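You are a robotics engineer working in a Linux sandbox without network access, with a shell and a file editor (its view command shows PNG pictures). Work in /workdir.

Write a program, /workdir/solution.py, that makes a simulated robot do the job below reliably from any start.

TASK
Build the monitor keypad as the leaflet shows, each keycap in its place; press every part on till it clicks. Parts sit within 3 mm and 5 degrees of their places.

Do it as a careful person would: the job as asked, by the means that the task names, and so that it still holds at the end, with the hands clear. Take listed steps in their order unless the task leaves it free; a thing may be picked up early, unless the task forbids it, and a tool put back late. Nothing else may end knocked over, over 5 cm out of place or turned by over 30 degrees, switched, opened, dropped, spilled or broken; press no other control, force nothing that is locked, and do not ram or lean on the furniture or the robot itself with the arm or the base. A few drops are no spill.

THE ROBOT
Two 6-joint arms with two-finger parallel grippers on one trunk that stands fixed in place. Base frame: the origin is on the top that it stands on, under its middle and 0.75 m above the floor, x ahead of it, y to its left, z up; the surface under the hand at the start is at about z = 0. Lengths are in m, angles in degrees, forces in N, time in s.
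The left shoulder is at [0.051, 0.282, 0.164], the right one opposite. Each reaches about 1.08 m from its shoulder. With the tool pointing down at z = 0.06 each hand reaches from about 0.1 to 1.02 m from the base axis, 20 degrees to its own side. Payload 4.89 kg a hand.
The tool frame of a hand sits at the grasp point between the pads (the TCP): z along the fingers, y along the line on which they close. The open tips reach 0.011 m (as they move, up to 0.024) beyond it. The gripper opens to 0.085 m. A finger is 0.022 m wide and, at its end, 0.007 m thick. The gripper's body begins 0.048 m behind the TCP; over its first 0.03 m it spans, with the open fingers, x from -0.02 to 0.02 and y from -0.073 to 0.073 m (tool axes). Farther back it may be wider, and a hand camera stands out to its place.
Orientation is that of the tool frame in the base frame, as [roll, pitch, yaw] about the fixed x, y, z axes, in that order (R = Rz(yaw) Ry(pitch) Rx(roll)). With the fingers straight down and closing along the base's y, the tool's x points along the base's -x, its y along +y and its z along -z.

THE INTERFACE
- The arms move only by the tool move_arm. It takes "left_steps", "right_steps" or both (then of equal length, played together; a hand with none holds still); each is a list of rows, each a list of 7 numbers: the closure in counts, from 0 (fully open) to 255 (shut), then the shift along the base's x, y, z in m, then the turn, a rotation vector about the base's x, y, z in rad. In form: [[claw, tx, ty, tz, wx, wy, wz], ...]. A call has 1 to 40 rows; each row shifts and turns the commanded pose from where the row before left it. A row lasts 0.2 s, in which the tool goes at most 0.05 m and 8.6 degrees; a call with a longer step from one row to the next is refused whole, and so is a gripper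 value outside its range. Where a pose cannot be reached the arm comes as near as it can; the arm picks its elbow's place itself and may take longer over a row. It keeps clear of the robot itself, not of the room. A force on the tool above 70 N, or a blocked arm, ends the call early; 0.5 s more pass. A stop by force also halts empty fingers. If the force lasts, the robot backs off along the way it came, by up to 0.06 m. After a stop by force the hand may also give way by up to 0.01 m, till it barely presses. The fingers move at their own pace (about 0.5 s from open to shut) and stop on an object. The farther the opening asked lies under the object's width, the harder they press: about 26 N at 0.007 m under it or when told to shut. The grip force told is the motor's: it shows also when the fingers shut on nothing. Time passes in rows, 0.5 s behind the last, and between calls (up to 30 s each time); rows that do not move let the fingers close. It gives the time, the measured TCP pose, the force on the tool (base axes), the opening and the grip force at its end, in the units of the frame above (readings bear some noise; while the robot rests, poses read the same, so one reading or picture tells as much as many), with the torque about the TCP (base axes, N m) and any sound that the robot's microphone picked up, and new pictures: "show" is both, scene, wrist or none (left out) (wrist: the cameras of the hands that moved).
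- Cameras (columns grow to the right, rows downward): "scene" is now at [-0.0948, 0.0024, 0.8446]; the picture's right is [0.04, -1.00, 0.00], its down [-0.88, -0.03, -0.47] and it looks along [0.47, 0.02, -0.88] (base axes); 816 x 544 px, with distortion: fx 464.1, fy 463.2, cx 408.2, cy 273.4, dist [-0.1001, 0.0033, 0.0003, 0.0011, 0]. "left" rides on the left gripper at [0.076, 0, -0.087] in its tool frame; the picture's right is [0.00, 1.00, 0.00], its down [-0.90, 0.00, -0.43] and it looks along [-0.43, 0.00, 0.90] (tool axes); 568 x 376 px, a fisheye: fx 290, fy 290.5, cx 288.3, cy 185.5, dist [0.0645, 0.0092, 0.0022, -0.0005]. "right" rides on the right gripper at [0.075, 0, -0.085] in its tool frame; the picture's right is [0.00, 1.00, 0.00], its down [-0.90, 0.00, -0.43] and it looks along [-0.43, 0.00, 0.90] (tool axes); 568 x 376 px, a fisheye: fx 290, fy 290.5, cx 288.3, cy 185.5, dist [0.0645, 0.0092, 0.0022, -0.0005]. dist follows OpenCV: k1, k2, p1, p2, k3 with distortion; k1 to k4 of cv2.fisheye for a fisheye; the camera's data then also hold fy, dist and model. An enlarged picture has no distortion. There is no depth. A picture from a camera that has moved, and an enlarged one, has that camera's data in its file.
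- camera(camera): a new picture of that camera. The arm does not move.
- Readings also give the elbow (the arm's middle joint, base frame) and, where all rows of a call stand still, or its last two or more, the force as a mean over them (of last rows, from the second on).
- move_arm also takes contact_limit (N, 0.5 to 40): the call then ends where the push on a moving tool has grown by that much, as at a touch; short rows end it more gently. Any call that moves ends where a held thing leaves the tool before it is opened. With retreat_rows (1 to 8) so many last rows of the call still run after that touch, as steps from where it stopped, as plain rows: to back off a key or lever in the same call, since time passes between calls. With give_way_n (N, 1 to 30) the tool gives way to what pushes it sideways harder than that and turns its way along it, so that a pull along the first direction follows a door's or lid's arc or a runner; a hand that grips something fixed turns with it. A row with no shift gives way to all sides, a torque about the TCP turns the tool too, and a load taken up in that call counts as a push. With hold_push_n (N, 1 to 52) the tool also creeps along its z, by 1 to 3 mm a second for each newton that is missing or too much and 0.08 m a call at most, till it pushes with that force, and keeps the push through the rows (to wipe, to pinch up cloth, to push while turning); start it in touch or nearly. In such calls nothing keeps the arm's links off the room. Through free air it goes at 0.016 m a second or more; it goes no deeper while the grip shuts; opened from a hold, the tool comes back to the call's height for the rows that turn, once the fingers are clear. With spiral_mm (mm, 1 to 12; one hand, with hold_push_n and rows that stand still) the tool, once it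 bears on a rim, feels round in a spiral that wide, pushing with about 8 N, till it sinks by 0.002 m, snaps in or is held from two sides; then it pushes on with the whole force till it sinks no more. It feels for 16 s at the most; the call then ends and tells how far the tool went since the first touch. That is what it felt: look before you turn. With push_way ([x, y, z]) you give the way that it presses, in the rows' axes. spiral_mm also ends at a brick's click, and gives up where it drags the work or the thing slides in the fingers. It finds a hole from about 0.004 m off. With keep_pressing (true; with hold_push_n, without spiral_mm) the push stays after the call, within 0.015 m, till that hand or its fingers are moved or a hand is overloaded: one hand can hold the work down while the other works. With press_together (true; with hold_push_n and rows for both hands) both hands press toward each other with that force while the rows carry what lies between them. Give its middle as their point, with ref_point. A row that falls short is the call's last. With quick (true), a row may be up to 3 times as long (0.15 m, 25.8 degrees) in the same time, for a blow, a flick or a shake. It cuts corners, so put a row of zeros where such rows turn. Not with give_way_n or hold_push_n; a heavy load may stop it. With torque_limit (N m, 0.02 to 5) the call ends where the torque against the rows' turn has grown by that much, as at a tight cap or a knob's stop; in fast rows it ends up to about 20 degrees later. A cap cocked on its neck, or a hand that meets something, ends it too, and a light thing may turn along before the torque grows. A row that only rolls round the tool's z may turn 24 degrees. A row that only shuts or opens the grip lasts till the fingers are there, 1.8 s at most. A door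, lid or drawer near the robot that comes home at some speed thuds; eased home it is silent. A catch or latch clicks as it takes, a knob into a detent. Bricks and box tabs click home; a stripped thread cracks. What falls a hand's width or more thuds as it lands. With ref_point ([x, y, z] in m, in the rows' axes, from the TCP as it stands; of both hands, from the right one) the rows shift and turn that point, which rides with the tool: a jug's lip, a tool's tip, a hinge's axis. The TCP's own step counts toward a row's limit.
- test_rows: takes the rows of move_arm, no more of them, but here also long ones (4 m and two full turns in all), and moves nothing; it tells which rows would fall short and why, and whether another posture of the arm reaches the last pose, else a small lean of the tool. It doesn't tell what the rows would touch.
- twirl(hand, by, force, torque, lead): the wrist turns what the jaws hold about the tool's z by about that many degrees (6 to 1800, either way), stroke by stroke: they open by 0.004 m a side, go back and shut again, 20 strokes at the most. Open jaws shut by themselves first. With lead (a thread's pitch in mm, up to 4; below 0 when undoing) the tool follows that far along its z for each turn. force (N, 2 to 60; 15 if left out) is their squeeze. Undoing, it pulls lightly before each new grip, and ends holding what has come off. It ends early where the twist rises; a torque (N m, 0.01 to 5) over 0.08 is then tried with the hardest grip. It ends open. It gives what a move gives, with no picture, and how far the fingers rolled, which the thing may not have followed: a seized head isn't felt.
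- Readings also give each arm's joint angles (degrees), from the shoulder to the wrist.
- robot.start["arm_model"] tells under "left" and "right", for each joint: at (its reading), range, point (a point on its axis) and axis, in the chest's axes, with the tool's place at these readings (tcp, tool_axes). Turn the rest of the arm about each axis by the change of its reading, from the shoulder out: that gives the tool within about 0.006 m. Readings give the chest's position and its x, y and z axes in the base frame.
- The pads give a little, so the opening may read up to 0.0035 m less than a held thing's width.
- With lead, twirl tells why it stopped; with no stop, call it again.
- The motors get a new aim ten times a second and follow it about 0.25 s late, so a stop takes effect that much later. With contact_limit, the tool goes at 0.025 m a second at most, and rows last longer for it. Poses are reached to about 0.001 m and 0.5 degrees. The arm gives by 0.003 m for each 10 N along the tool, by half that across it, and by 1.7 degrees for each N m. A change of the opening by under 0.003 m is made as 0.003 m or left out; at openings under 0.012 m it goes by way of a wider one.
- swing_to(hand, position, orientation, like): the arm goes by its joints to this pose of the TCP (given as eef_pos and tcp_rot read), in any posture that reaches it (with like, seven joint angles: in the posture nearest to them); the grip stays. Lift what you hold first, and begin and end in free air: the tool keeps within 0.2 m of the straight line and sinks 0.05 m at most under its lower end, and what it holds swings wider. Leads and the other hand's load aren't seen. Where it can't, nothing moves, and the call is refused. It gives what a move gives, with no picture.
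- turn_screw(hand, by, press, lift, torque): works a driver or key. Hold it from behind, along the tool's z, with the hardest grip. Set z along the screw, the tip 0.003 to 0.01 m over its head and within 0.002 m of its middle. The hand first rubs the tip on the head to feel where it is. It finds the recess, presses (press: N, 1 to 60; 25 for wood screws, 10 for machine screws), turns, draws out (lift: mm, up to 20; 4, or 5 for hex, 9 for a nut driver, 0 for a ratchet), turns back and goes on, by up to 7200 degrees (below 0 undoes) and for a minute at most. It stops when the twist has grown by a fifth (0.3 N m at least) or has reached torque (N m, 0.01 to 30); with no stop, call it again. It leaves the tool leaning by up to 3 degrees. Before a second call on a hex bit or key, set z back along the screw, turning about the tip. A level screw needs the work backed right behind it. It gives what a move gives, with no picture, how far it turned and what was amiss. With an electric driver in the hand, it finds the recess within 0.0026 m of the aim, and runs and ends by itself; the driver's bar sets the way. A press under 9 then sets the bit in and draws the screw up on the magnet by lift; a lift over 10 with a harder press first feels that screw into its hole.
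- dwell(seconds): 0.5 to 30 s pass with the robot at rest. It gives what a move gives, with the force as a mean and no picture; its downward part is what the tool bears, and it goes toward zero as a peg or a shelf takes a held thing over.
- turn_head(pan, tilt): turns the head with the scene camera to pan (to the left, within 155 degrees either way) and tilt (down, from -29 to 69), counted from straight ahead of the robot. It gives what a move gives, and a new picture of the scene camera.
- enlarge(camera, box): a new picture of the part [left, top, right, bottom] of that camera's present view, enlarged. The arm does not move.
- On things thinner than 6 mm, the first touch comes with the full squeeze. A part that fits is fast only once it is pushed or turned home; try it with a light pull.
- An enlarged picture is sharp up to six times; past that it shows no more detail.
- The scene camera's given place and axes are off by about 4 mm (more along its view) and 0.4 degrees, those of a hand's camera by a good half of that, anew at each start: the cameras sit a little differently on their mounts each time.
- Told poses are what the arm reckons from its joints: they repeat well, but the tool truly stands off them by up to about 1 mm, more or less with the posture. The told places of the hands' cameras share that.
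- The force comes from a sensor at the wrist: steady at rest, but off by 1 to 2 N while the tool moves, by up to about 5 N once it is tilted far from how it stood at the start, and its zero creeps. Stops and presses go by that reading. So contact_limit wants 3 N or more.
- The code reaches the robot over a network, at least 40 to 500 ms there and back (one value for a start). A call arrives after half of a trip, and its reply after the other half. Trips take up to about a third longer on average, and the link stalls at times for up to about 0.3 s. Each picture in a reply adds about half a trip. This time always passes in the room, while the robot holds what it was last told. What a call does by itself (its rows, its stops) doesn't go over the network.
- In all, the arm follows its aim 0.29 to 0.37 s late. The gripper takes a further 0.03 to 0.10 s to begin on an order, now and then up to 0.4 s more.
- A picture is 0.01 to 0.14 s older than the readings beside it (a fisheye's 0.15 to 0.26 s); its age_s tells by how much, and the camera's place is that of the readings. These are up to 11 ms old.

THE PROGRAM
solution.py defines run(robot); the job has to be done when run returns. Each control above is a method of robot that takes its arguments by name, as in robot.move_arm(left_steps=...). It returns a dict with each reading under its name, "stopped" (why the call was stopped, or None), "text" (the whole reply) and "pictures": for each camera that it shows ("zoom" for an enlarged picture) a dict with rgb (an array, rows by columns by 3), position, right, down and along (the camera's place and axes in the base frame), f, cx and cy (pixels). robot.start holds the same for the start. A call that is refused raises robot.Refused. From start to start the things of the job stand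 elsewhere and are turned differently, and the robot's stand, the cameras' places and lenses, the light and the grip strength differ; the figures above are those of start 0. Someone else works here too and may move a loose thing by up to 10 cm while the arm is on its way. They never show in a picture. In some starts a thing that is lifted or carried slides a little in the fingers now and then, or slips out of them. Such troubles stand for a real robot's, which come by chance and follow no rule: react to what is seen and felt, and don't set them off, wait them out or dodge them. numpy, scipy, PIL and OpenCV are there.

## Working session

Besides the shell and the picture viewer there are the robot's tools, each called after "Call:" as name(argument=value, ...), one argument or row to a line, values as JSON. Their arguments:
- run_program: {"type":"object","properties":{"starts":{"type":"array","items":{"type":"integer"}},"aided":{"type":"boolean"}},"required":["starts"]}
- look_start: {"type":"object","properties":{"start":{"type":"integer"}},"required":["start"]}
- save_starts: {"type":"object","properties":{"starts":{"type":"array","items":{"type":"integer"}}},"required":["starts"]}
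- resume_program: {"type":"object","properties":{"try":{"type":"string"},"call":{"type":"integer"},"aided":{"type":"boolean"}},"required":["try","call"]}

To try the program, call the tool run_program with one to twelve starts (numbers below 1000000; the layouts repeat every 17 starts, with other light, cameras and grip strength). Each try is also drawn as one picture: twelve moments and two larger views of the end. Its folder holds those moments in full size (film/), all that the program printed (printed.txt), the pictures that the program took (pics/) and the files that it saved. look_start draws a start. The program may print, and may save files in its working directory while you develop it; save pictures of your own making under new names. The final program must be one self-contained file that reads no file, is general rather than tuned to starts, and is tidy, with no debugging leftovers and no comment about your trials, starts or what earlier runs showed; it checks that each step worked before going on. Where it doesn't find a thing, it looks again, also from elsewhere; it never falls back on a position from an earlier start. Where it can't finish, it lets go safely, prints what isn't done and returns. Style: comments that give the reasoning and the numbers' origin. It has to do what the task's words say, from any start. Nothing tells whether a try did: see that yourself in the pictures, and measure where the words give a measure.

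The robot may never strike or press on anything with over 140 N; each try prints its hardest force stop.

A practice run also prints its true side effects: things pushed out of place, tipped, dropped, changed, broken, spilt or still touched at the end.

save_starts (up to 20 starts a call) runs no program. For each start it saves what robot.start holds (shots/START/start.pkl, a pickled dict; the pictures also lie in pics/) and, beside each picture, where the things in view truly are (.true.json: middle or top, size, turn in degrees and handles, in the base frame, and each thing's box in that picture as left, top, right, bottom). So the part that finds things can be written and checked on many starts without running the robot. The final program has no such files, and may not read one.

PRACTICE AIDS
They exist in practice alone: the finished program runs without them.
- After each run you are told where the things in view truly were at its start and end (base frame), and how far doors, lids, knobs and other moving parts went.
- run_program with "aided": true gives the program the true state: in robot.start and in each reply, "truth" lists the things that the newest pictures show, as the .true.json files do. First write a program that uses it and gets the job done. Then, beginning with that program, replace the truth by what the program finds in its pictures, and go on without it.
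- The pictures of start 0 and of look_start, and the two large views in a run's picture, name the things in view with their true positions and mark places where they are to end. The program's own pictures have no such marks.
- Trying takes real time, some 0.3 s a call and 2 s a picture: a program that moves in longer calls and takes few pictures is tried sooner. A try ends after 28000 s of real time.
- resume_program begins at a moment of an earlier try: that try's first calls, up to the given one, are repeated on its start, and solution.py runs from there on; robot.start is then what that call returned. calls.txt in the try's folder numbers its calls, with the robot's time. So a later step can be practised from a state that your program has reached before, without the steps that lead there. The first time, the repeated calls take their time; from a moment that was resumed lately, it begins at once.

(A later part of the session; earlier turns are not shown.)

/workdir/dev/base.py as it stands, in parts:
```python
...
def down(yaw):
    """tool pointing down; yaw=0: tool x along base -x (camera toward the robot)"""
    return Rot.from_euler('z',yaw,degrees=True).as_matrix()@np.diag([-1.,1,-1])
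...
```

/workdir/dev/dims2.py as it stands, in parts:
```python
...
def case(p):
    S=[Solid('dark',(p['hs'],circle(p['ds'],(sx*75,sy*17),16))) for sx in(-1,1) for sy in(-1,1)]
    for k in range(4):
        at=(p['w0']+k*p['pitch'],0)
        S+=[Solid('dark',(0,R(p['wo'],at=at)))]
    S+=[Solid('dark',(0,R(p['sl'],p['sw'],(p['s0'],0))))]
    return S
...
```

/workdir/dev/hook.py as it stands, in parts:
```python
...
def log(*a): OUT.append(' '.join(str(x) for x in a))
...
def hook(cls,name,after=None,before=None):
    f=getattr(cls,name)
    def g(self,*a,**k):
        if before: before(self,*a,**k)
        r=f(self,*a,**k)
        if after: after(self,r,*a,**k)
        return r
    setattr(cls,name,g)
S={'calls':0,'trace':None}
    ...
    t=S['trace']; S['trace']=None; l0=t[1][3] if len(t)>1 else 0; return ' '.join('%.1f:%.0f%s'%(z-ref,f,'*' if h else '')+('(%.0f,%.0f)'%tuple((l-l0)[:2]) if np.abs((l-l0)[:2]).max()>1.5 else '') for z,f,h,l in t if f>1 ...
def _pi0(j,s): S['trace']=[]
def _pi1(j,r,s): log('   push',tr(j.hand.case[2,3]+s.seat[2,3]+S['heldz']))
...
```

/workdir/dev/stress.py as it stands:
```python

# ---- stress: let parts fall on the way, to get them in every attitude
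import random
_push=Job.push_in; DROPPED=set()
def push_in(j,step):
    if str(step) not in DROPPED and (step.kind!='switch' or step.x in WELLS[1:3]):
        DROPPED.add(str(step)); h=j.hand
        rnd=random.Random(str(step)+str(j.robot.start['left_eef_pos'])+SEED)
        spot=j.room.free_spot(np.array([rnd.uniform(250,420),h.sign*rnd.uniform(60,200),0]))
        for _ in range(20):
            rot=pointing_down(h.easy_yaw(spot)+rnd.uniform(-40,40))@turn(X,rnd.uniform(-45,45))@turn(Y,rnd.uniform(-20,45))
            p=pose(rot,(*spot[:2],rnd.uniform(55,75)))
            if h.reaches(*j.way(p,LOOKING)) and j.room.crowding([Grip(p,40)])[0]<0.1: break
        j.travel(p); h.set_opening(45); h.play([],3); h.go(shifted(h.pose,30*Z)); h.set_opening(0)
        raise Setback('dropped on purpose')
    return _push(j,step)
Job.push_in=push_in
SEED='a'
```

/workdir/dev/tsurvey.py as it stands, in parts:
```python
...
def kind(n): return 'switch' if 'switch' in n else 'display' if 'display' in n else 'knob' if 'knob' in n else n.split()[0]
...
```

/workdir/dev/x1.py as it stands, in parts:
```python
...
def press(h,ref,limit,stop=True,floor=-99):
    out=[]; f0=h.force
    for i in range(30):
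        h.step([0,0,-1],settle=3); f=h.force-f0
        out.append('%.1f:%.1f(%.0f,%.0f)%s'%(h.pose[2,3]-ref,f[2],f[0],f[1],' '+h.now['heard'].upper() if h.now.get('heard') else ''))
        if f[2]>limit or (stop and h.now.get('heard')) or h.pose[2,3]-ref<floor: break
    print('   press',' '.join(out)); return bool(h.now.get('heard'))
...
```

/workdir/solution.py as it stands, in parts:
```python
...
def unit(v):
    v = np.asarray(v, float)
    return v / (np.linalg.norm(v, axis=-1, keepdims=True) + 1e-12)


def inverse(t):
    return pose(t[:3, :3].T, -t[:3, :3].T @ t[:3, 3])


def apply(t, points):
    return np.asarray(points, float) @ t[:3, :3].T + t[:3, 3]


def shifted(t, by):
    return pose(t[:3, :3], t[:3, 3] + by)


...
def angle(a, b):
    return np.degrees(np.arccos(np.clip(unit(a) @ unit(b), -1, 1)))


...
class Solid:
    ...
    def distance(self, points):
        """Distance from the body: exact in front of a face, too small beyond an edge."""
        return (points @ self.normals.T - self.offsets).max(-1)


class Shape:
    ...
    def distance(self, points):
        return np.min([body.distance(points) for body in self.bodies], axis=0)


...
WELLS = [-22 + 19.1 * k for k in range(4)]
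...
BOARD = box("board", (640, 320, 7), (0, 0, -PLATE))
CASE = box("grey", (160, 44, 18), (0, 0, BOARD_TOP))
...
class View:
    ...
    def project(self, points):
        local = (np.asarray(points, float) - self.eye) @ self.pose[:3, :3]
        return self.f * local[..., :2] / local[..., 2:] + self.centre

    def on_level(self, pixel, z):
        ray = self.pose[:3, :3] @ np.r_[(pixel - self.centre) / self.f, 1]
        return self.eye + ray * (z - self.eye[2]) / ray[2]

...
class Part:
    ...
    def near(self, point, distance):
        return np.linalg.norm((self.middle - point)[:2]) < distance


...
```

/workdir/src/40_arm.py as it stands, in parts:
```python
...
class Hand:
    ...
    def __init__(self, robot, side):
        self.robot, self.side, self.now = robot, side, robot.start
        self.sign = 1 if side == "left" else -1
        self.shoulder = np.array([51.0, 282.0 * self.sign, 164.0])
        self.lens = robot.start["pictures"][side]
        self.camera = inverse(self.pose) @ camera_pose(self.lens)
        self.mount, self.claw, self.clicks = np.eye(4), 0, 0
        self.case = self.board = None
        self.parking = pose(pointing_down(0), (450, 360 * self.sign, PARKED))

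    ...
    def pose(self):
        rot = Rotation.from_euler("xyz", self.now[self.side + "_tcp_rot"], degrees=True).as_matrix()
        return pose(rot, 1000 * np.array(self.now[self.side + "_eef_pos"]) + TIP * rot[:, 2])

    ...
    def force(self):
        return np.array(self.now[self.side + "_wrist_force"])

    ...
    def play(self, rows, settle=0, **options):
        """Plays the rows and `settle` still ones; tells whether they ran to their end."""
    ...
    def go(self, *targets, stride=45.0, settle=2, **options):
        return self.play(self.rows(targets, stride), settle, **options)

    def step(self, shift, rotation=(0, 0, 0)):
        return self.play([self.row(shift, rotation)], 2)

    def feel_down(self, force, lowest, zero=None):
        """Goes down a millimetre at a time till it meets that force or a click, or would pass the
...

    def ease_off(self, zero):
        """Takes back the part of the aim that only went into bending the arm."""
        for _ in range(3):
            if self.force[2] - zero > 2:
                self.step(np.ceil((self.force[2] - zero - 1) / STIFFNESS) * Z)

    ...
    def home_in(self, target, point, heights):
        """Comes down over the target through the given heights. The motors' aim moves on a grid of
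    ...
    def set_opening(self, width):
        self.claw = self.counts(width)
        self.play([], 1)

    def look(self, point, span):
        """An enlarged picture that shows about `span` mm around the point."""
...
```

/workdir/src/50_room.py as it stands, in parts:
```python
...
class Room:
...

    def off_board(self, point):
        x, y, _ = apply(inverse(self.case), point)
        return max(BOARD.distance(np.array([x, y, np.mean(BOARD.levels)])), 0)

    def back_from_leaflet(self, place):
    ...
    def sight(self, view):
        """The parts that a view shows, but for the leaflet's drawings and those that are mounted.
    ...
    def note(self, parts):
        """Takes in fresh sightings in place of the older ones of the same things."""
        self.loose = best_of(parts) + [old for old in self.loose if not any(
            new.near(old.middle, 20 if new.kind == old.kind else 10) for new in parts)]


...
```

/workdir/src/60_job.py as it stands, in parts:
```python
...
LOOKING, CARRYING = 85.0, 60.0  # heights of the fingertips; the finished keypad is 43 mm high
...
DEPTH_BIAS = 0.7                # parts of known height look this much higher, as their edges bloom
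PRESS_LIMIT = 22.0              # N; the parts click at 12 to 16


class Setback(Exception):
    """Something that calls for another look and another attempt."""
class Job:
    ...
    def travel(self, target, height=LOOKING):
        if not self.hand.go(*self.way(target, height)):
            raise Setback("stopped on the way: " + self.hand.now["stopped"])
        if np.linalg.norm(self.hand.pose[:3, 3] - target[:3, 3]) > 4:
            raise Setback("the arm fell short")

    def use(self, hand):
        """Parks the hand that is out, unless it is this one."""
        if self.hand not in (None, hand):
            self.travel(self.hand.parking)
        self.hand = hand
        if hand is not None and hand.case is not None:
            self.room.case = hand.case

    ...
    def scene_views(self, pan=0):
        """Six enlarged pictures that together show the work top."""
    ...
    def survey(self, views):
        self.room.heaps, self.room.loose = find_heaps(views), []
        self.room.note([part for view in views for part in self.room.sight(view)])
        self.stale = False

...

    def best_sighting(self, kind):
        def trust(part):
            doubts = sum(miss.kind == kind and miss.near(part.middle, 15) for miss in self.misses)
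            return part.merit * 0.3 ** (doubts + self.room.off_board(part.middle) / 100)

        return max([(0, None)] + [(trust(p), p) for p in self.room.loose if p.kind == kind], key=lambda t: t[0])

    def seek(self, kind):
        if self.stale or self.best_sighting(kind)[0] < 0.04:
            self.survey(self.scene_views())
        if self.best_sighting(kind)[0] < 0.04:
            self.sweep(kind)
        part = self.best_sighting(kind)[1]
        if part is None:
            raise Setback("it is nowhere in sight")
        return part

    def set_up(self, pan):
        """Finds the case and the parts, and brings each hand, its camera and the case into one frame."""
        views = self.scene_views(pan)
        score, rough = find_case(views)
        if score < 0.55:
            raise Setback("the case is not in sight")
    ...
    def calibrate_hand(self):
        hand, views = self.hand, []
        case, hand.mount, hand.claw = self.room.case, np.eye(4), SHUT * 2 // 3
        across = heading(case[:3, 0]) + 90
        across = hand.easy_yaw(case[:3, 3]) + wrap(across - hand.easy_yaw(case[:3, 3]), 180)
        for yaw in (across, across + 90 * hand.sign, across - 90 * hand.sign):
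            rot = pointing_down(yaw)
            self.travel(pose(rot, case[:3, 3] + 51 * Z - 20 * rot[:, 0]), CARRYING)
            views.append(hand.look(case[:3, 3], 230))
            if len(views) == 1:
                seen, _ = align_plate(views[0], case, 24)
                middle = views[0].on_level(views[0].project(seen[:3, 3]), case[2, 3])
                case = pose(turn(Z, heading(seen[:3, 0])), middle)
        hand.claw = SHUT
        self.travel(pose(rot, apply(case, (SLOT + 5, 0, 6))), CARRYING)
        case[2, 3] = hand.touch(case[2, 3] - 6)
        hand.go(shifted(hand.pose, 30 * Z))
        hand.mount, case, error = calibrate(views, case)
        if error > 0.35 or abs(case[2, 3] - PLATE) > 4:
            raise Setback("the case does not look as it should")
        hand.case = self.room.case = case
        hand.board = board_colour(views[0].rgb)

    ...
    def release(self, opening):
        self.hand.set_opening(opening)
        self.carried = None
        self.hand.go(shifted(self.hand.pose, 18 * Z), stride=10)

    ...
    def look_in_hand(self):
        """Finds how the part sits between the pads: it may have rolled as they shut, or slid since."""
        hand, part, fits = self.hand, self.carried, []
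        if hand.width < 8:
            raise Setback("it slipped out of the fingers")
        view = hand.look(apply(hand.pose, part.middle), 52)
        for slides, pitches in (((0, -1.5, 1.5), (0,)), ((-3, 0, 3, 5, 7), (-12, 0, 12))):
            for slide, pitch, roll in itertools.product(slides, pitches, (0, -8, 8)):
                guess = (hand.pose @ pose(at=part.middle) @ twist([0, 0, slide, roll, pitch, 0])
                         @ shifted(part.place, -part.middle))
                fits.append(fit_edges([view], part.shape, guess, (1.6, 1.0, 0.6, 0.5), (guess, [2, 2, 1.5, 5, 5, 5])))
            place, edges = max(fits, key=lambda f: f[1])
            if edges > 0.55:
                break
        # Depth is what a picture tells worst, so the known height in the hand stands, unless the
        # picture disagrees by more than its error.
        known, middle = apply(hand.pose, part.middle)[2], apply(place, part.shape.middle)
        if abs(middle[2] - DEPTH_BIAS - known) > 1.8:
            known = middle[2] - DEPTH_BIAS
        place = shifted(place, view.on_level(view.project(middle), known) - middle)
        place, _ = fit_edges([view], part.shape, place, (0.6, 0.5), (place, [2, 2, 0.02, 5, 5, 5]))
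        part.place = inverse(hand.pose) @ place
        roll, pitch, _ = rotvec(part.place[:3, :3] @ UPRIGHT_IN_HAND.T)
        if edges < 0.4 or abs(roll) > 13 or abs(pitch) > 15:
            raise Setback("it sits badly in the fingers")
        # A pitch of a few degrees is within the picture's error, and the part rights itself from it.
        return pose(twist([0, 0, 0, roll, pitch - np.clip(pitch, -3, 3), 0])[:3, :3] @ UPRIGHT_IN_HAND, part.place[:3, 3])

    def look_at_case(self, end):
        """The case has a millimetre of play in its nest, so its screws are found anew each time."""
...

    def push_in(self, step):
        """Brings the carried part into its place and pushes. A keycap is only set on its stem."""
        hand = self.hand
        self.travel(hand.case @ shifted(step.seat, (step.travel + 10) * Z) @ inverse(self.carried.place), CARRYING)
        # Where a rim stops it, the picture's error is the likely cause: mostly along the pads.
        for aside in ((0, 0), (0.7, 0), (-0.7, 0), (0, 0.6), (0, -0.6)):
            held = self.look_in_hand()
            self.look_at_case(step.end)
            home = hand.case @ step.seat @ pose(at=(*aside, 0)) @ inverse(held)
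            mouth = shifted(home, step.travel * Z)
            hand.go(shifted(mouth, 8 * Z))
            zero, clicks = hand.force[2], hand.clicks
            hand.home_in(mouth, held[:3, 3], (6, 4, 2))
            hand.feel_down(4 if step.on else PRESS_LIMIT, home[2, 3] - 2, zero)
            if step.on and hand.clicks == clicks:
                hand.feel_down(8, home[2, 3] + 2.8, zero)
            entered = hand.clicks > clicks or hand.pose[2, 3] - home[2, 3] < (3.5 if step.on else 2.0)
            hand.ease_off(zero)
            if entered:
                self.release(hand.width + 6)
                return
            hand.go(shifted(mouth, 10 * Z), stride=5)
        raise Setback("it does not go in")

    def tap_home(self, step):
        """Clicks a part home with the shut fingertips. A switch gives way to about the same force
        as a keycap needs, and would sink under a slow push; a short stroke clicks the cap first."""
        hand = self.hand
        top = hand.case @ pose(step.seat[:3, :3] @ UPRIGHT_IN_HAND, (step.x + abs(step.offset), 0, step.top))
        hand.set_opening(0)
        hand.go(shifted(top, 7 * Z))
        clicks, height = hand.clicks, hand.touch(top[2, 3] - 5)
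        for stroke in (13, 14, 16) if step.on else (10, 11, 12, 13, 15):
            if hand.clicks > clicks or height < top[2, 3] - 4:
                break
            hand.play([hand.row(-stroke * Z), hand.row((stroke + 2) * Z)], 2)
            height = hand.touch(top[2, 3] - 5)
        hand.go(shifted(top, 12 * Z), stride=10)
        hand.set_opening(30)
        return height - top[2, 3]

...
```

View /tmp/a.png

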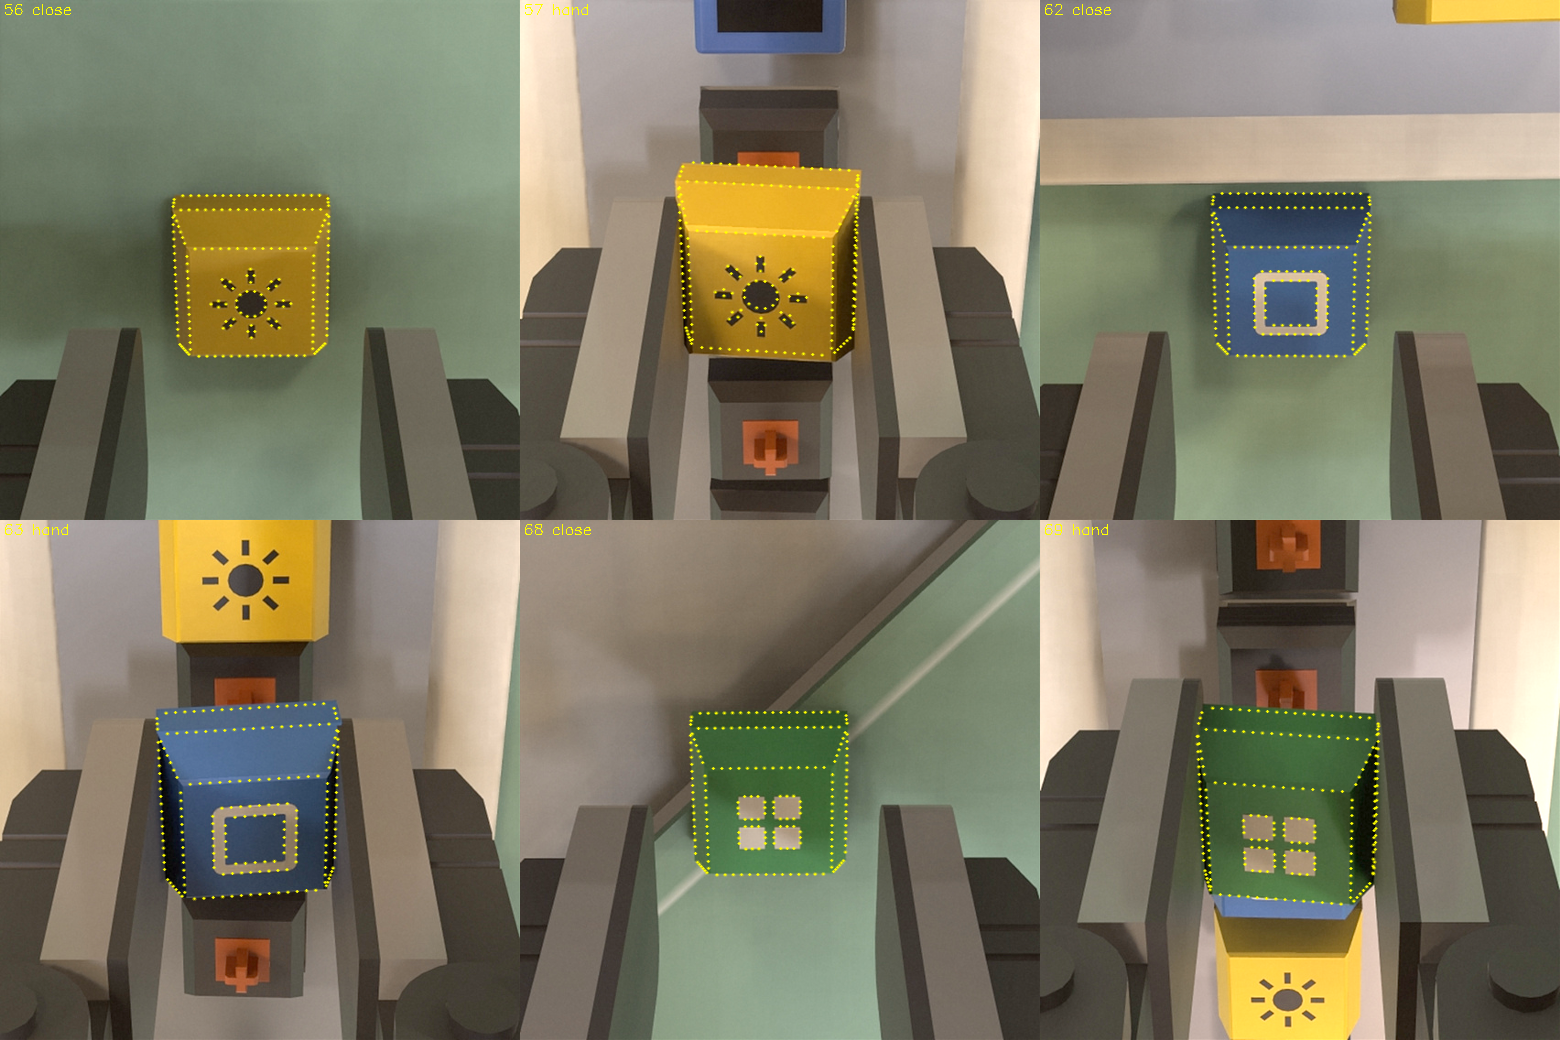

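```bash
cd /workdir; cp -r src /tmp/src_024; python3 - <<'E'
import re
p='src/60_job.py'; s=open(p).read()

s=s.replace('''PRESS_LIMIT = 22.0              # N; the parts click at 12 to 16
''','')

s=s.replace('''    def best_sighting(self, kind):
        def trust(part):
            doubts = sum(miss.kind == kind and miss.near(part.middle, 15) for miss in self.misses)
            return part.merit * 0.3 ** (doubts + self.room.off_board(part.middle) / 100)

        return max([(0, None)] + [(trust(p), p) for p in self.room.loose if p.kind == kind], key=lambda t: t[0])

    def seek(self, kind):
        if self.stale or self.best_sighting(kind)[0] < 0.04:
            self.survey(self.scene_views())
''','''    def best_sighting(self, kind):
        """The surest part of that kind, with its rank. One that lies on the case is in the way, and goes first."""
        def rank(part):
            doubts = sum(miss.kind == kind and miss.near(part.middle, 15) for miss in self.misses)
            urgency = 4 if self.room.beside(CASE, part.middle) < 22 else 1
            return part.merit * urgency * 0.3 ** (doubts + self.room.beside(BOARD, part.middle) / 100)

        return max([(0, None)] + [(rank(p), p) for p in self.room.loose if p.kind == kind], key=lambda t: t[0])

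    def look_again(self):
        """A new survey. What has fallen onto the case shows badly from the head, so a hand looks there."""
        self.use(self.hand or self.hands[0])
        self.hand.claw = 0
        self.travel(self.hand.overlook)
        on_case = self.room.sight(self.hand.look(self.room.case[:3, 3], 200))
        self.survey(self.scene_views())
        self.room.note(on_case)

    def seek(self, kind):
        if self.stale or self.best_sighting(kind)[0] < 0.04:
            self.look_again()
''')

s=s.replace('''            if len(views) == 1:
                seen, _''','''            if len(views) == 1:
                hand.overlook = shifted(hand.pose, 10 * Z)
                seen, _''')

s=s.replace('''        # Depth is what a picture tells worst, so the known height in the hand stands, unless the
        # picture disagrees by more than its error.
        known, middle = apply(hand.pose, part.middle)[2], apply(place, part.shape.middle)
        if abs(middle[2] - DEPTH_BIAS - known) > 1.8:
            known = middle[2] - DEPTH_BIAS
        place = shifted(place, view.on_level(view.project(middle), known) - middle)
''','''        # Depth is what a picture tells worst. So the part is put where its line of sight comes nearest
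        # to where it was gripped, unless the picture disagrees by more than its error. One that has
        # rolled on its lower edge has risen.
        rolled = angle(place[:3, 1], hand.pose[:3, 1]) - angle(part.place[:3, 1], Y)
        known = apply(hand.pose, part.middle) + np.radians(max(rolled, 0)) * hand.width / 2 * Z
        middle = apply(place, part.shape.middle)
        ray = unit(middle - view.eye)
        if abs(middle[2] - DEPTH_BIAS - known[2]) > 1.8:
            known = middle + DEPTH_BIAS / -ray[2] * ray
        place = shifted(place, (known - middle) @ ray * ray)
''')

a=s.index('    def push_in(self, step):'); b=s.index('    def tap_home(self, step):')
s=s[:a]+'''    def press(self, step, home, zero):
        """Pushes the carried part toward the hand's height `home`, and eases off again. Tells whether
        it is in far enough to be let go. A keycap is only set on its stem."""
        hand, clicks = self.hand, self.hand.clicks
        # The parts click at 12 to 16 N.
        gentle, firm, lowest, inside = (4, 8, 2.6, 2.8) if step.on else (17, 22, -2, 2.0)
        hand.feel_down(gentle, home - 2, zero)
        if hand.clicks == clicks and hand.pose[2, 3] > home + inside:
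            hand.rock()
        if hand.clicks == clicks:
            hand.feel_down(firm, home + lowest, zero)
        deepest = hand.pose[2, 3]
        hand.ease_off(zero)
        return hand.clicks > clicks or deepest < home + inside

    def push_in(self, step):
        """Brings the carried part into its place, and lets go of it."""
        hand = self.hand
        ready = hand.case @ shifted(step.seat, (step.travel + 10) * Z) @ inverse(self.carried.place)
        self.travel(shifted(ready, 16 * Z), CARRYING)
        if not hand.go(ready, stride=4, contact_limit=4):
            self.stale = True
            raise Setback("its place is not free" if hand.width > 8 else "it slipped out of the fingers")
        # Where a rim stops it, the picture's error is the likely cause: mostly along the pads.
        for aside in ((0, 0), (0.7, 0), (-0.7, 0), (0, 0.6), (0, -0.6)):
            held = self.look_in_hand()
            self.look_at_case(step.end)
            home = hand.case @ step.seat @ pose(at=(*aside, 0)) @ inverse(held)
            mouth = shifted(home, step.travel * Z)
            hand.go(shifted(mouth, 8 * Z))
            zero = hand.force[2]
            hand.home_in(mouth, held[:3, 3], (6, 4, 2))
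            # The case is loose in its nest, and would come up with a part that is fast in it.
            if self.press(step, home[2, 3], zero) or not hand.draw_back(mouth[2, 3] + 9, zero):
                self.release(hand.width + 6)
                return
        raise Setback("it does not go in")

'''+s[b:]
open(p,'w').write(s)

p='src/50_room.py'; s=open(p).read()
s=s.replace('''    def off_board(self, point):
        x, y, _ = apply(inverse(self.case), point)
        return max(BOARD.distance(np.array([x, y, np.mean(BOARD.levels)])), 0)
''','''    def beside(self, solid, point):
        """How far the point lies outside the solid, seen from above."""
        x, y, _ = apply(inverse(self.case), point)
        return max(solid.distance(np.array([x, y, np.mean(solid.levels)])), 0)
''')
open(p,'w').write(s)

p='src/40_arm.py'; s=open(p).read()
s=s.replace("self.case = self.board = None","self.case = self.board = self.overlook = None")
s=s.replace('''    def ease_off(self, zero):''','''    def rock(self):
        """Frees a part that is caught on a lead-in: under load it slides only the way that leads down."""
        clicks = self.clicks
        for way in (X, -X, Y, -Y):
            height = self.pose[2, 3]
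            self.step(way)
            if self.clicks > clicks or self.pose[2, 3] < height - 0.7:
                return
            self.step(-way)

    def draw_back(self, height, zero):
        """Rises to that height, unless something holds the hand down."""
        for _ in range(int(np.ceil((height - self.pose[2, 3]) / 2))):
            self.step(2 * Z)
            if self.force[2] < zero - 2.5:
                self.step(-2 * Z)
                return False
        return True

    def ease_off(self, zero):''')
open(p,'w').write(s)

p='dev/hook.py'; s=open(p).read()
s=s.replace("def _pi0(j,s)","hook(Hand,'rock',lambda h,r: S['trace'].append((h.pose[2,3],99,None,S['trace'][1][3])),lambda h: S['trace'].append((h.pose[2,3],88,None,S['trace'][1][3])))\nhook(Job,'look_again',lambda j,r: log('   after the look at the case:',' '.join('%s(%.0f,%.0f,%.0f)%.2f'%(p.kind[:2],*p.middle,p.merit) for p in j.room.loose if j.room.beside(CASE,p.middle)<30)))\ndef _pi0(j,s)")
open(p,'w').write(s)
E
cat > dev/stress2.py <<'E'

# ---- stress: let parts fall over the case, and aim off
import random
_push=Job.push_in; DROPPED=set()
def push_in(j,step):
    if str(step) not in DROPPED and (step.kind!='switch' or step.x in WELLS[0:3]):
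        DROPPED.add(str(step)); h=j.hand
        rnd=random.Random(str(step)+str(j.robot.start['left_eef_pos'])+SEED)
        ready=h.case@shifted(step.seat,(step.travel+10)*Z)@inverse(j.carried.place)
        s=rnd.choice((1,4,12))
        p=shifted(ready,(rnd.uniform(-s,s),rnd.uniform(-s,s),rnd.uniform(0,10)+(10 if s>4 else 0)))
        j.travel(p,CARRYING); h.set_opening(30); h.play([],3); h.go(shifted(h.pose,30*Z)); h.set_opening(0)
        log('   dropped at spread',s)
        raise Setback('dropped on purpose')
    return _push(j,step)
Job.push_in=push_in
SEED='a'
E
cat src/*.py dev/hook.py dev/stress2.py > solution.py; python3 -c "import solution"; grep -n "off_board\|PRESS_LIMIT" src/*.py dev/hook.py dev/stress.py
```

```text
(no output)
```

Call:
run_program(
  starts=[1,2,3,16],
  aided=true,
)

```text
start 1: the program ran to its end; ended at 2521 s after 1139 calls; force stops 0; side effects: none; picture: runs/025_start1/film.png
truly, at the start (base frame, m): black key switch middle [0.414, 0.246, 0.015], turned 111.0 degrees; black key switch middle [0.379, -0.062, 0.015], turned 45.0 degrees; black key switch middle [0.249, -0.1, 0.015], turned 103.0 degrees; black key switch middle [0.446, -0.065, 0.015], turned -100.0 degrees; yellow keycap middle [0.248, -0.268, 0.012], turned -16.0 degrees; blue keycap middle [0.283, 0.061, 0.012], turned 158.0 degrees; green keycap middle [0.413, -0.314, 0.012], turned 135.0 degrees; red keycap middle [0.337, -0.205, 0.012], turned 149.0 degrees; blue display module middle [0.249, 0.012, 0.015], turned 54.0 degrees; black volume knob middle [0.287, -0.297, 0.015], turned -71.0 degrees; leaflet middle [0.596, -0.055, 0.133], turned -90.0 degrees; bezel clips carton middle [0.638, 0.295, 0.021], turned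 -96.0 degrees; grey keypad case middle [0.328, -0.055, 0.022], turned -90.0 degrees; green kit board middle [0.328, -0.055, 0.008], turned -90.0 degrees; feet carton middle [0.638, -0.485, 0.025], turned -83.0 degrees; hinges carton middle [0.628, 0.415, 0.026], turned -93.0 degrees
truly, at the end (base frame, m): black key switch middle [0.329, -0.091, 0.027], turned -180.0 degrees; black key switch middle [0.329, -0.072, 0.027], turned 90.0 degrees; black key switch middle [0.329, -0.052, 0.028], turned 106.0 degrees; black key switch middle [0.328, -0.032, 0.028], turned -180.0 degrees; yellow keycap middle [0.248, -0.268, 0.012], turned -16.0 degrees; blue keycap middle [0.283, 0.061, 0.012], turned 158.0 degrees; green keycap middle [0.329, -0.072, 0.036], turned -90.0 degrees; red keycap middle [0.329, -0.091, 0.036], turned 0.0 degrees; blue display module middle [0.329, 0.001, 0.027], turned 90.0 degrees; black volume knob middle [0.329, -0.119, 0.035], turned 117.0 degrees; yellow cloth middle [0.354, 0.372, 0.022], its own corners [[0.244, 0.341, 0.001], [0.368, 0.335, 0.001], [0.398, 0.453, 0.001], [0.325, 0.318, 0.022]], 18% lying open; hinges carton middle [0.628, 0.415, 0.026], turned -93.0 degrees; bezel clips carton middle [0.638, 0.295, 0.021], turned -96.0 degrees; feet carton middle [0.638, -0.485, 0.025], turned -83.0 degrees; leaflet middle [0.596, -0.055, 0.133], turned -90.0 degrees; ribbons carton middle [0.618, -0.605, 0.025], turned -88.0 degrees
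switch at key 1: dropped on purpose
switch at key 1: its place is not free
switch at key 1: its place is not free
switch at key 1: it slipped out of the fingers
switch at key 1: it has moved
switch at key 1: it has moved
switch at key 1: it has moved
switch at key 1: it has moved
switch at key 2: it has moved
switch at key 2: it has moved
switch at key 2: it has moved
switch at key 2: it has moved
switch at key 2: it has moved
switch at key 2: it has moved
switch at key 2: it has moved
switch at key 2: it has moved
switch at key 3: it has moved
switch at key 3: it has moved
switch at key 3: it has moved
switch at key 3: dropped on purpose
switch at key 3: it is not where it was seen
switch at key 4: it is not where it was seen
display: dropped on purpose
green keycap at key 3: dropped on purpose
red keycap at key 4: dropped on purpose
knob: dropped on purpose
Not done: switch at key 1, switch at key 2, yellow keycap at key 1, blue keycap at key 2
cpu 760 s

start 2: the program ran to its end; ended at 1894 s after 936 calls; force stops 0; side effects: none; picture: runs/025_start2/film.png
truly, at the start (base frame, m): black key switch middle [0.53, 0.251, 0.015], turned -11.0 degrees; black key switch middle [0.45, 0.052, 0.015], turned -171.0 degrees; black key switch middle [0.229, 0.175, 0.015], turned 8.0 degrees; black key switch middle [0.469, 0.111, 0.015], turned 2.0 degrees; yellow keycap middle [0.292, -0.229, 0.012], turned -17.0 degrees; blue keycap middle [0.458, 0.013, 0.012], turned 19.0 degrees; green keycap middle [0.512, -0.263, 0.012], turned -42.0 degrees; red keycap middle [0.425, -0.096, 0.012], turned -48.0 degrees; blue display module middle [0.234, -0.13, 0.015], turned -133.0 degrees; black volume knob middle [0.332, -0.308, 0.015],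 turned 137.0 degrees; leaflet middle [0.646, -0.005, 0.133], turned -90.0 degrees; feet carton middle [0.688, -0.435, 0.025], turned -83.0 degrees; ribbons carton middle [0.668, -0.555, 0.025], turned -88.0 degrees; grey keypad case middle [0.378, -0.005, 0.022], turned -90.0 degrees; green kit board middle [0.378, -0.005, 0.008], turned -90.0 degrees; bezel clips carton middle [0.688, 0.345, 0.021], turned -96.0 degrees
truly, at the end (base frame, m): black key switch middle [0.379, -0.04, 0.027], turned 90.0 degrees; black key switch middle [0.379, -0.002, 0.026], turned -90.0 degrees; black key switch middle [0.379, 0.017, 0.026], turned -180.0 degrees; black key switch middle [0.379, -0.021, 0.026], turned 90.0 degrees; yellow keycap middle [0.379, 0.017, 0.036], turned -90.0 degrees; blue keycap middle [0.379, -0.002, 0.036], turned -179.0 degrees; green keycap middle [0.379, -0.02, 0.035], turned 0.0 degrees; red keycap middle [0.379, -0.04, 0.036], turned -91.0 degrees; blue display module middle [0.378, 0.051, 0.027], turned 90.0 degrees; black volume knob middle [0.379, -0.068, 0.035], turned -134.0 degrees; yellow cloth middle [0.404, 0.422, 0.022], its own corners [[0.294, 0.391, 0.001], [0.417, 0.385, 0.001], [0.448, 0.503, 0.001], [0.375, 0.368, 0.022]], 18% lying open; bezel clips carton middle [0.688, 0.345, 0.021], turned -96.0 degrees; feet carton middle [0.688, -0.435, 0.025], turned -83.0 degrees; hinges carton middle [0.678, 0.465, 0.026], turned -93.0 degrees; ribbons carton middle [0.668, -0.555, 0.025], turned -88.0 degrees
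switch at key 1: dropped on purpose
switch at key 2: dropped on purpose
switch at key 3: dropped on purpose
display: dropped on purpose
yellow keycap at key 1: dropped on purpose
blue keycap at key 2: dropped on purpose
green keycap at key 3: dropped on purpose
red keycap at key 4: dropped on purpose
knob: dropped on purpose
knob: it has moved
The keypad is built.
cpu 390 s

start 3: the program ran to its end; ended at 2275 s after 1142 calls; force stops 0; side effects: none; picture: runs/025_start3/film.png
truly, at the start (base frame, m): black key switch middle [0.374, 0.305, 0.015], turned 159.0 degrees; black key switch middle [0.515, 0.185, 0.015], turned 1.0 degrees; black key switch middle [0.294, -0.089, 0.015], turned 164.0 degrees; black key switch middle [0.521, -0.055, 0.015], turned -13.0 degrees; yellow keycap middle [0.377, -0.263, 0.012], turned 95.0 degrees; blue keycap middle [0.464, 0.051, 0.012], turned -160.0 degrees; green keycap middle [0.435, -0.308, 0.012], turned -138.0 degrees; red keycap middle [0.477, -0.198, 0.012], turned 89.0 degrees; blue display module middle [0.278, 0.031, 0.015], turned 81.0 degrees; black volume knob middle [0.331, -0.258, 0.015], turned 164.0 degrees; leaflet middle [0.646, -0.005, 0.133], turned -90.0 degrees; feet carton middle [0.688, -0.435, 0.025], turned -83.0 degrees; ribbons carton middle [0.668, -0.555, 0.025], turned -88.0 degrees; bezel clips carton middle [0.688, 0.345, 0.021], turned -96.0 degrees; grey keypad case middle [0.378, -0.005, 0.022], turned -90.0 degrees; green kit board middle [0.378, -0.005, 0.008], turned -90.0 degrees
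truly, at the end (base frame, m): black key switch middle [0.374, 0.305, 0.015], turned 160.0 degrees; black key switch middle [0.378, -0.04, 0.026], turned 90.0 degrees; black key switch middle [0.378, 0.017, 0.026], turned 0.0 degrees; black key switch middle [0.378, -0.021, 0.027], turned -90.0 degrees; yellow keycap middle [0.378, 0.017, 0.036], turned 0.0 degrees; blue keycap middle [0.464, 0.051, 0.012], turned -160.0 degrees; green keycap middle [0.378, -0.021, 0.036], turned -90.0 degrees; red keycap middle [0.379, -0.04, 0.035], turned 180.0 degrees; blue display module middle [0.378, 0.051, 0.027], turned 90.0 degrees; black volume knob middle [0.378, -0.068, 0.035], turned -117.0 degrees; yellow cloth middle [0.404, 0.422, 0.022], its own corners [[0.294, 0.391, 0.001], [0.418, 0.385, 0.001], [0.448, 0.502, 0.001], [0.375, 0.368, 0.022]], 18% lying open; bezel clips carton middle [0.688, 0.345, 0.021], turned -96.0 degrees; hinges carton middle [0.678, 0.465, 0.026], turned -93.0 degrees; feet carton middle [0.688, -0.435, 0.025], turned -83.0 degrees; ribbons carton middle [0.668, -0.555, 0.025], turned -88.0 degrees
switch at key 1: dropped on purpose
switch at key 2: dropped on purpose
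switch at key 2: its place is not free
switch at key 2: its place is not free
switch at key 2: its place is not free
switch at key 2: its place is not free
switch at key 2: its place is not free
switch at key 2: its place is not free
switch at key 2: its place is not free
switch at key 3: dropped on purpose
display: it has moved
display: dropped on purpose
display: it is not where it was seen
yellow keycap at key 1: dropped on purpose
green keycap at key 3: dropped on purpose
red keycap at key 4: dropped on purpose
knob: dropped on purpose
Not done: switch at key 2, blue keycap at key 2
cpu 441 s

start 16: the program ran to its end; ended at 2382 s after 1220 calls; force stops 1, the hardest at 70 N; side effects: none; picture: runs/025_start16/film.png
truly, at the start (base frame, m): black key switch middle [0.351, 0.281, 0.015], turned 64.0 degrees; black key switch middle [0.365, 0.114, 0.015], turned -2.0 degrees; black key switch middle [0.322, 0.132, 0.015], turned 112.0 degrees; black key switch middle [0.407, 0.109, 0.015], turned -88.0 degrees; yellow keycap middle [0.364, -0.225, 0.012], turned -66.0 degrees; blue keycap middle [0.44, -0.134, 0.012], turned 34.0 degrees; green keycap middle [0.395, -0.283, 0.012], turned 169.0 degrees; red keycap middle [0.37, -0.152, 0.012], turned 80.0 degrees; blue display module middle [0.231, 0.189, 0.015], turned -11.0 degrees; black volume knob middle [0.314, -0.278, 0.015], turned 176.0 degrees; leaflet middle [0.646, -0.005, 0.133], turned -90.0 degrees; bezel clips carton middle [0.688, 0.345, 0.021], turned -96.0 degrees; yellow cloth middle [0.404, 0.422, 0.022], its own corners [[0.294, 0.391, 0.001], [0.418, 0.385, 0.001], [0.448, 0.502, 0.001], [0.375, 0.368, 0.022]], 18% lying open; feet carton middle [0.688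, -0.435, 0.025], turned -83.0 degrees; hinges carton middle [0.678, 0.465, 0.026], turned -93.0 degrees; grey keypad case middle [0.378, -0.005, 0.022], turned -90.0 degrees
truly, at the end (base frame, m): black key switch middle [0.379, -0.022, 0.027], turned -90.0 degrees; black key switch middle [0.379, -0.003, 0.026], turned -90.0 degrees; black key switch middle [0.379, -0.041, 0.026], turned -180.0 degrees; black key switch middle [0.379, 0.016, 0.027], turned -90.0 degrees; yellow keycap middle [0.379, 0.016, 0.036], turned 0.0 degrees; blue keycap middle [0.379, -0.003, 0.036], turned 91.0 degrees; green keycap middle [0.379, -0.022, 0.036], turned 90.0 degrees; red keycap middle [0.379, -0.041, 0.036], turned -90.0 degrees; blue display module middle [0.379, 0.05, 0.027], turned 90.0 degrees; black volume knob middle [0.379, -0.069, 0.035], turned -2.0 degrees; yellow cloth middle [0.404, 0.422, 0.022], its own corners [[0.294, 0.391, 0.001], [0.418, 0.385, 0.001], [0.448, 0.502, 0.001], [0.375, 0.368, 0.022]], 18% lying open; bezel clips carton middle [0.688, 0.345, 0.021], turned -96.0 degrees; hinges carton middle [0.678, 0.465, 0.026], turned -93.0 degrees; feet carton middle [0.688, -0.435, 0.025], turned -83.0 degrees; ribbons carton middle [0.668, -0.555, 0.025], turned -88.0 degrees
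switch at key 1: dropped on purpose
switch at key 2: dropped on purpose
switch at key 3: dropped on purpose
display: dropped on purpose
yellow keycap at key 1: dropped on purpose
blue keycap at key 2: dropped on purpose
green keycap at key 3: the fingers did not get it
green keycap at key 3: dropped on purpose
red keycap at key 4: it is not where it was seen
red keycap at key 4: dropped on purpose
knob: dropped on purpose
The keypad is built.
cpu 410 s
```

```bash
cd /workdir; head -90 runs/025_start1/log.txt | grep -v '^survey' | cut -c1-260
```

```text
calib [-3.4  1.3  0.3] [ 0.1 -0.2 -0. ] [327.5 -55.2  24.6] -90.0 err 0.11
calib [ 0.3 -0.4  0.2] [-0.  -0.1 -0. ] [328.2 -55.8  25.5] -90.2 err 0.13
== switch at key 1 picture 12
   left sees switch [446.1 -65.9  15.5] tilt 0 fit 1.25 merit 0.22 off [-5.4 -1. ]
   took w 15.5 crowd 0.00 held [2.  0.  7.4] close fit 1.40 0.16 settle [ 0.3  0.5 -0.4] tilt 1.2
   dropped at spread 4
!! switch at key 1: dropped on purpose
== switch at key 1 picture 15
   after the look at the case: sw(379,-63,15)0.19
   left sees switch [414.5 245.3  15.5] tilt 0 fit 1.18 merit 0.20 off [-3.5 -1. ]
   took w 15.5 crowd 0.00 held [1.8 0.  6.2] close fit 1.41 0.18 settle [ 0.5  0.2 -0.8] tilt 0.7
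   STOP stopped in row 5 (left hand): the force on the tool changed by as much as was asked; the commanded pose now lies on the row's line, as far along as the tool got [328.8 -36.   46.8] [0.5 0.  0.8] w 15.5
!! switch at key 1: its place is not free
   STOP stopped in row 16 (left hand): the held thing left the tool; the commanded pose is now the measured one [270.4 215.   23.6] [0.4 0.1 1.1] w 0.0
   STOP stopped in row 2 (left hand): the force on the tool changed by as much as was asked; the commanded pose now lies on the row's line, as far along as the tool got [270.4 215.   23.6] [0.5 0.3 0.8] w 0.0
== switch at key 1 picture 25
   after the look at the case: sw(379,-63,15)0.17 sw(330,-32,36)0.06
   right sees switch [378.7 -61.7  14.6] tilt 0 fit 1.35 merit 0.19 off [ 48.7 -30. ]
   shifting grip: yaw 15 lean 0 -> 0 cost 1.58 crowd 0.00 open 28
   took w 21.1 crowd 0.00 held [7.2 0.1 3.7] close fit 1.39 0.13 settle [ 0.3 -0.1 -0.4] tilt 0.8
   set down at [ 264.2 -161.8   28.9]
   right sees switch [ 258.  -165.    14.6] tilt 0 fit 1.25 merit 0.20 off [0.5 0.1]
   took w 15.5 crowd 0.00 held [ 1.9 -0.   6.5] close fit 1.36 0.21 settle [ 0.   0.1 -0.3] tilt 0.5
   STOP stopped in row 6 (right hand): the force on the tool changed by as much as was asked; the commanded pose now lies on the row's line, as far along as the tool got [327.7 -35.3  46.4] [0.5 1.1 1.8] w 15.5
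!! switch at key 1: its place is not free
   set down at [ 258.5 -164.3   31.3]
== switch at key 1 picture 38
   after the look at the case: sw(326,-32,32)0.07
   right sees switch [ 248.7 -100.4   14.6] tilt 0 fit 1.46 merit 0.28 off [-0.1  0. ]
   took w 15.5 crowd 0.00 held [ 1.8 -0.   6.8] close fit 1.51 0.23 settle [-0.2 -0.   0.3] tilt 0.2
   STOP stopped in row 4 (right hand): the force on the tool changed by as much as was asked; the commanded pose now lies on the row's line, as far along as the tool got [328.3 -34.2  55.9] [ 1.   2.3 10.3] w 0.0
!! switch at key 1: it slipped out of the fingers
   STOP stopped in row 2 (right hand): the held thing left the tool; the commanded pose is now the measured one [326.5 -35.3  76.5] [ 0.5  0.9 -0.7] w 0.0
== switch at key 1 picture 48
   after the look at the case: sw(313,16,33)0.13 sw(325,-34,32)0.05
   left sees switch [313.8  15.1  33.3] tilt 91 fit 1.13 merit 0.21 off [ 0.7 -0.5]
   shifting grip: yaw -15 lean 45 -> -25 cost 1.26 crowd 0.00 open 22
!! switch at key 1: it has moved
== switch at key 1 picture 58
   after the look at the case: sw(314,15,33)0.20 sw(326,-34,33)0.09
   left sees switch [313.6  15.3  33.3] tilt 90 fit 1.20 merit 0.23 off [-0.4  0.1]
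   shifting grip: yaw -15 lean 45 -> -25 cost 1.25 crowd 0.00 open 22
!! switch at key 1: it has moved
== switch at key 1 picture 68
   after the look at the case: sw(314,15,33)0.21 sw(326,-34,32)0.07
   left sees switch [313.8  15.2  33.3] tilt 90 fit 1.07 merit 0.23 off [0.1 0.3]
   shifting grip: yaw -15 lean 45 -> -25 cost 1.25 crowd 0.00 open 22
!! switch at key 1: it has moved
== switch at key 1 picture 78
   after the look at the case: sw(314,15,33)0.20 sw(326,-34,33)0.09
   left sees switch [313.8  15.2  33.3] tilt 90 fit 0.95 merit 0.19 off [-0.1 -0. ]
   shifting grip: yaw -15 lean 45 -> -25 cost 1.25 crowd 0.00 open 22
!! switch at key 1: it has moved
== switch at key 2 picture 88
   after the look at the case: sw(314,15,33)0.21 sw(326,-34,33)0.09
   left sees switch [313.5  14.8  33.3] tilt 90 fit 0.88 merit 0.15 off [-0.6 -0.4]
   shifting grip: yaw -15 lean 45 -> -25 cost 1.26 crowd 0.00 open 22
!! switch at key 2: it has moved
== switch at key 2 picture 98
   after the look at the case: sw(314,15,33)0.21 sw(326,-35,33)0.11
   left sees switch [313.8  15.   33.3] tilt 90 fit 1.04 merit 0.22 off [ 0.2 -0. ]
   shifting grip: yaw -15 lean 45 -> -25 cost 1.25 crowd 0.00 open 22
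!! switch at key 2: it has moved
== switch at key 2 picture 108
   after the look at the case: sw(314,15,33)0.20 sw(326,-34,33)0.10
   left sees switch [313.7  15.   33.3] tilt 90 fit 1.03 merit 0.21 off [-0.3 -0.3]
   shifting grip: yaw -15 lean 45 -> -25 cost 1.25 crowd 0.00 open 22
!! switch at key 2: it has moved
== switch at key 2 picture 118
   after the look at the case: sw(314,15,33)0.20 sw(326,-34,32)0.08
   left sees switch [313.6  15.1  33.3] tilt 90 fit 1.00 merit 0.20 off [-0.6 -0.3]
   shifting grip: yaw -15 lean 45 -> -25 cost 1.26 crowd 0.00 open 22
!! switch at key 2: it has moved
== switch at key 2 picture 128
   after the look at the case: sw(314,15,33)0.20 sw(326,-34,32)0.08
   left sees switch [313.7  15.2  33.4] tilt 90 fit 1.18 merit 0.25 off [-0.2 -0.2]
   shifting grip: yaw -15 lean 45 -> -25 cost 1.27 crowd 0.00 open 22
```

```bash
cd /workdir; head -50 runs/025_start3/log.txt | grep -v '^survey' | cut -c1-260; echo ....; grep -B12 -A8 "70 N\|force on the tool" runs/025_start16/log.txt | grep -v '^survey' | cut -c1-260
```

```text
calib [ 0.2 -0.1  0.7] [ 0.1 -0.1 -0.1] [378.   -4.8  25. ] -89.6 err 0.11
calib [ 1.6  2.4 -0.9] [ 0.3 -0.  -0. ] [377.4  -5.5  25.1] -89.8 err 0.11
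== switch at key 1 picture 12
   left sees switch [293.5 -89.4  15.1] tilt 0 fit 1.40 merit 0.25 off [-0.9  4. ]
   took w 15.6 crowd 0.00 held [1.9 0.  7.1] close fit 1.41 0.15 settle [0.  0.4 0.1] tilt 1.9
   dropped at spread 12
!! switch at key 1: dropped on purpose
== switch at key 1 picture 15
   after the look at the case: sw(381,5,34)0.20
   left sees switch [380.6   4.7  33.1] tilt 0 fit 1.36 merit 0.14 off [ 0.1 -0.1]
   took w 15.6 crowd 0.00 held [ 2.2 -0.   6.5] close fit 1.34 0.12 settle [ 0.4  0.4 -0.7] tilt 0.6
   in hand d [ 0.   0.2 -0.1] rot [ 0.3  0.8 -0.1] edges 0.74 w 15.6
   push 6.5:2 6.0:3 5.4:4 5.2:6(1,-2) 4.6:8(1,-2) 4.2:10(1,-2) 3.6:11(1,-2) 3.1:12(2,-2) 3.0:14(2,-3) 2.5:16(2,-3) -0.2:12*
   inspect [0.  0.2 0.3] [ 1.1 -0.6 -0.3] fit 1.75 merit 0.39
== switch at key 2 picture 28
   left sees switch [520.6 -55.3  15.1] tilt 0 fit 1.40 merit 0.19 off [-5.3  4.3]
   took w 15.6 crowd 0.00 held [2.  0.  6.8] close fit 1.50 0.20 settle [ 0.6 -0.1 -1. ] tilt 0.5
   dropped at spread 4
!! switch at key 2: dropped on purpose
== switch at key 2 picture 31
   after the look at the case: 
   left sees switch [514.9 184.5  15.1] tilt 0 fit 1.34 merit 0.15 off [-5.5  0.3]
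   took w 15.6 crowd 0.00 held [ 2.  -0.   6.3] close fit 1.36 0.10 settle [-0.   0.2  0.1] tilt 0.7
   STOP stopped in row 6 (left hand): the force on the tool changed by as much as was asked; the commanded pose now lies on the row's line, as far along as the tool got [378.1  -4.5  43.8] [ 0.1 -0.2  0.9] w 15.6
   push 
!! switch at key 2: its place is not free
   set down at [318.8 133.8  30.9]
== switch at key 2 picture 41
   after the look at the case: 
   left sees switch [316.7 134.7  15.1] tilt 0 fit 1.01 merit 0.19 off [-2.  1.]
   took w 15.6 crowd 0.00 held [ 2.4 -0.   6.4] close fit 1.37 0.16 settle [ 0.1 -0.  -0.3] tilt 0.4
   STOP stopped in row 7 (left hand): the force on the tool changed by as much as was asked; the commanded pose now lies on the row's line, as far along as the tool got [377.6  -4.4  43.8] [0.8 0.8 0.8] w 15.6
   push 
!! switch at key 2: its place is not free
   set down at [318.8 133.9  31.6]
== switch at key 2 picture 51
   after the look at the case: 
   left sees switch [316.8 135.   15.1] tilt 0 fit 1.13 merit 0.20 off [-2.1  1.2]
   took w 15.6 crowd 0.00 held [2. 0. 7.] close fit 1.50 0.23 settle [ 0.1 -0.1 -0.4] tilt 0.8
   STOP stopped in row 6 (left hand): the force on the tool changed by as much as was asked; the commanded pose now lies on the row's line, as far along as the tool got [378.   -4.1  45.3] [0.5 0.3 0.3] w 15.6
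   push 
!! switch at key 2: its place is not free
   set down at [318.9 134.3  32.3]
== switch at key 2 picture 61
....
   right sees blue [330.4 -18.6  11.7] tilt 0 fit 1.31 merit 0.20 off [-0.3  0.1]
   shifting grip: yaw 13 lean 0 -> 0 cost 0.59 crowd 0.00 open 24
   took w 17.9 crowd 0.00 held [-9.9 -0.1  1. ] close fit 1.31 0.16 settle [ 0.5  0.1 -0.7] tilt 0.7
   set down at [ 300.9 -130.8   26.4]
   right sees blue [ 309.3 -125.8   11.7] tilt 0 fit 1.22 merit 0.11 off [-0.1  0.4]
   took w 17.9 crowd 0.00 held [2.1 0.  0.3] close fit 1.27 0.12 settle [ 0.2  0.  -0.3] tilt 0.3
   in hand d [-0.2 -0.1 -0.6] rot [-2.7  1.1  0.5] edges 0.58 w 17.9
   push 3.2:3(1,-2) 2.0:2 1.9:5(-0,-2)
   tap -> -0.9 2.2:2 3.7:-0* -0.9:2
   inspect [ 0.1  0.3 -0.5] [-1.  -0.5  0.8] fit 1.30 merit 0.35
== green keycap at key 3 picture 135
   right sees green [ 395.2 -283.1   11.7] tilt 0 fit 1.33 merit 0.19 off [-5.8  1.5]
   STOP stopped in row 1 (right hand): the force on the tool passed its limit at 70 N (the readings are from after the stop); the commanded pose is now the measured one [ 393.  -283.3   10.2] [0.5 0.  0.3] w 20.3
!! green keycap at key 3: the fingers did not get it
== green keycap at key 3 picture 138
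   after the look at the case: 
   right sees green [ 394.7 -283.3   11.7] tilt 0 fit 1.23 merit 0.16 off [-6.3  1.7]
   took w 18.5 crowd 0.00 held [-1.8 -0.   1. ] close fit 1.33 0.11 settle [ 0.4 -0.1 -0.3] tilt 2.1
   dropped at spread 1
!! green keycap at key 3: dropped on purpose
```

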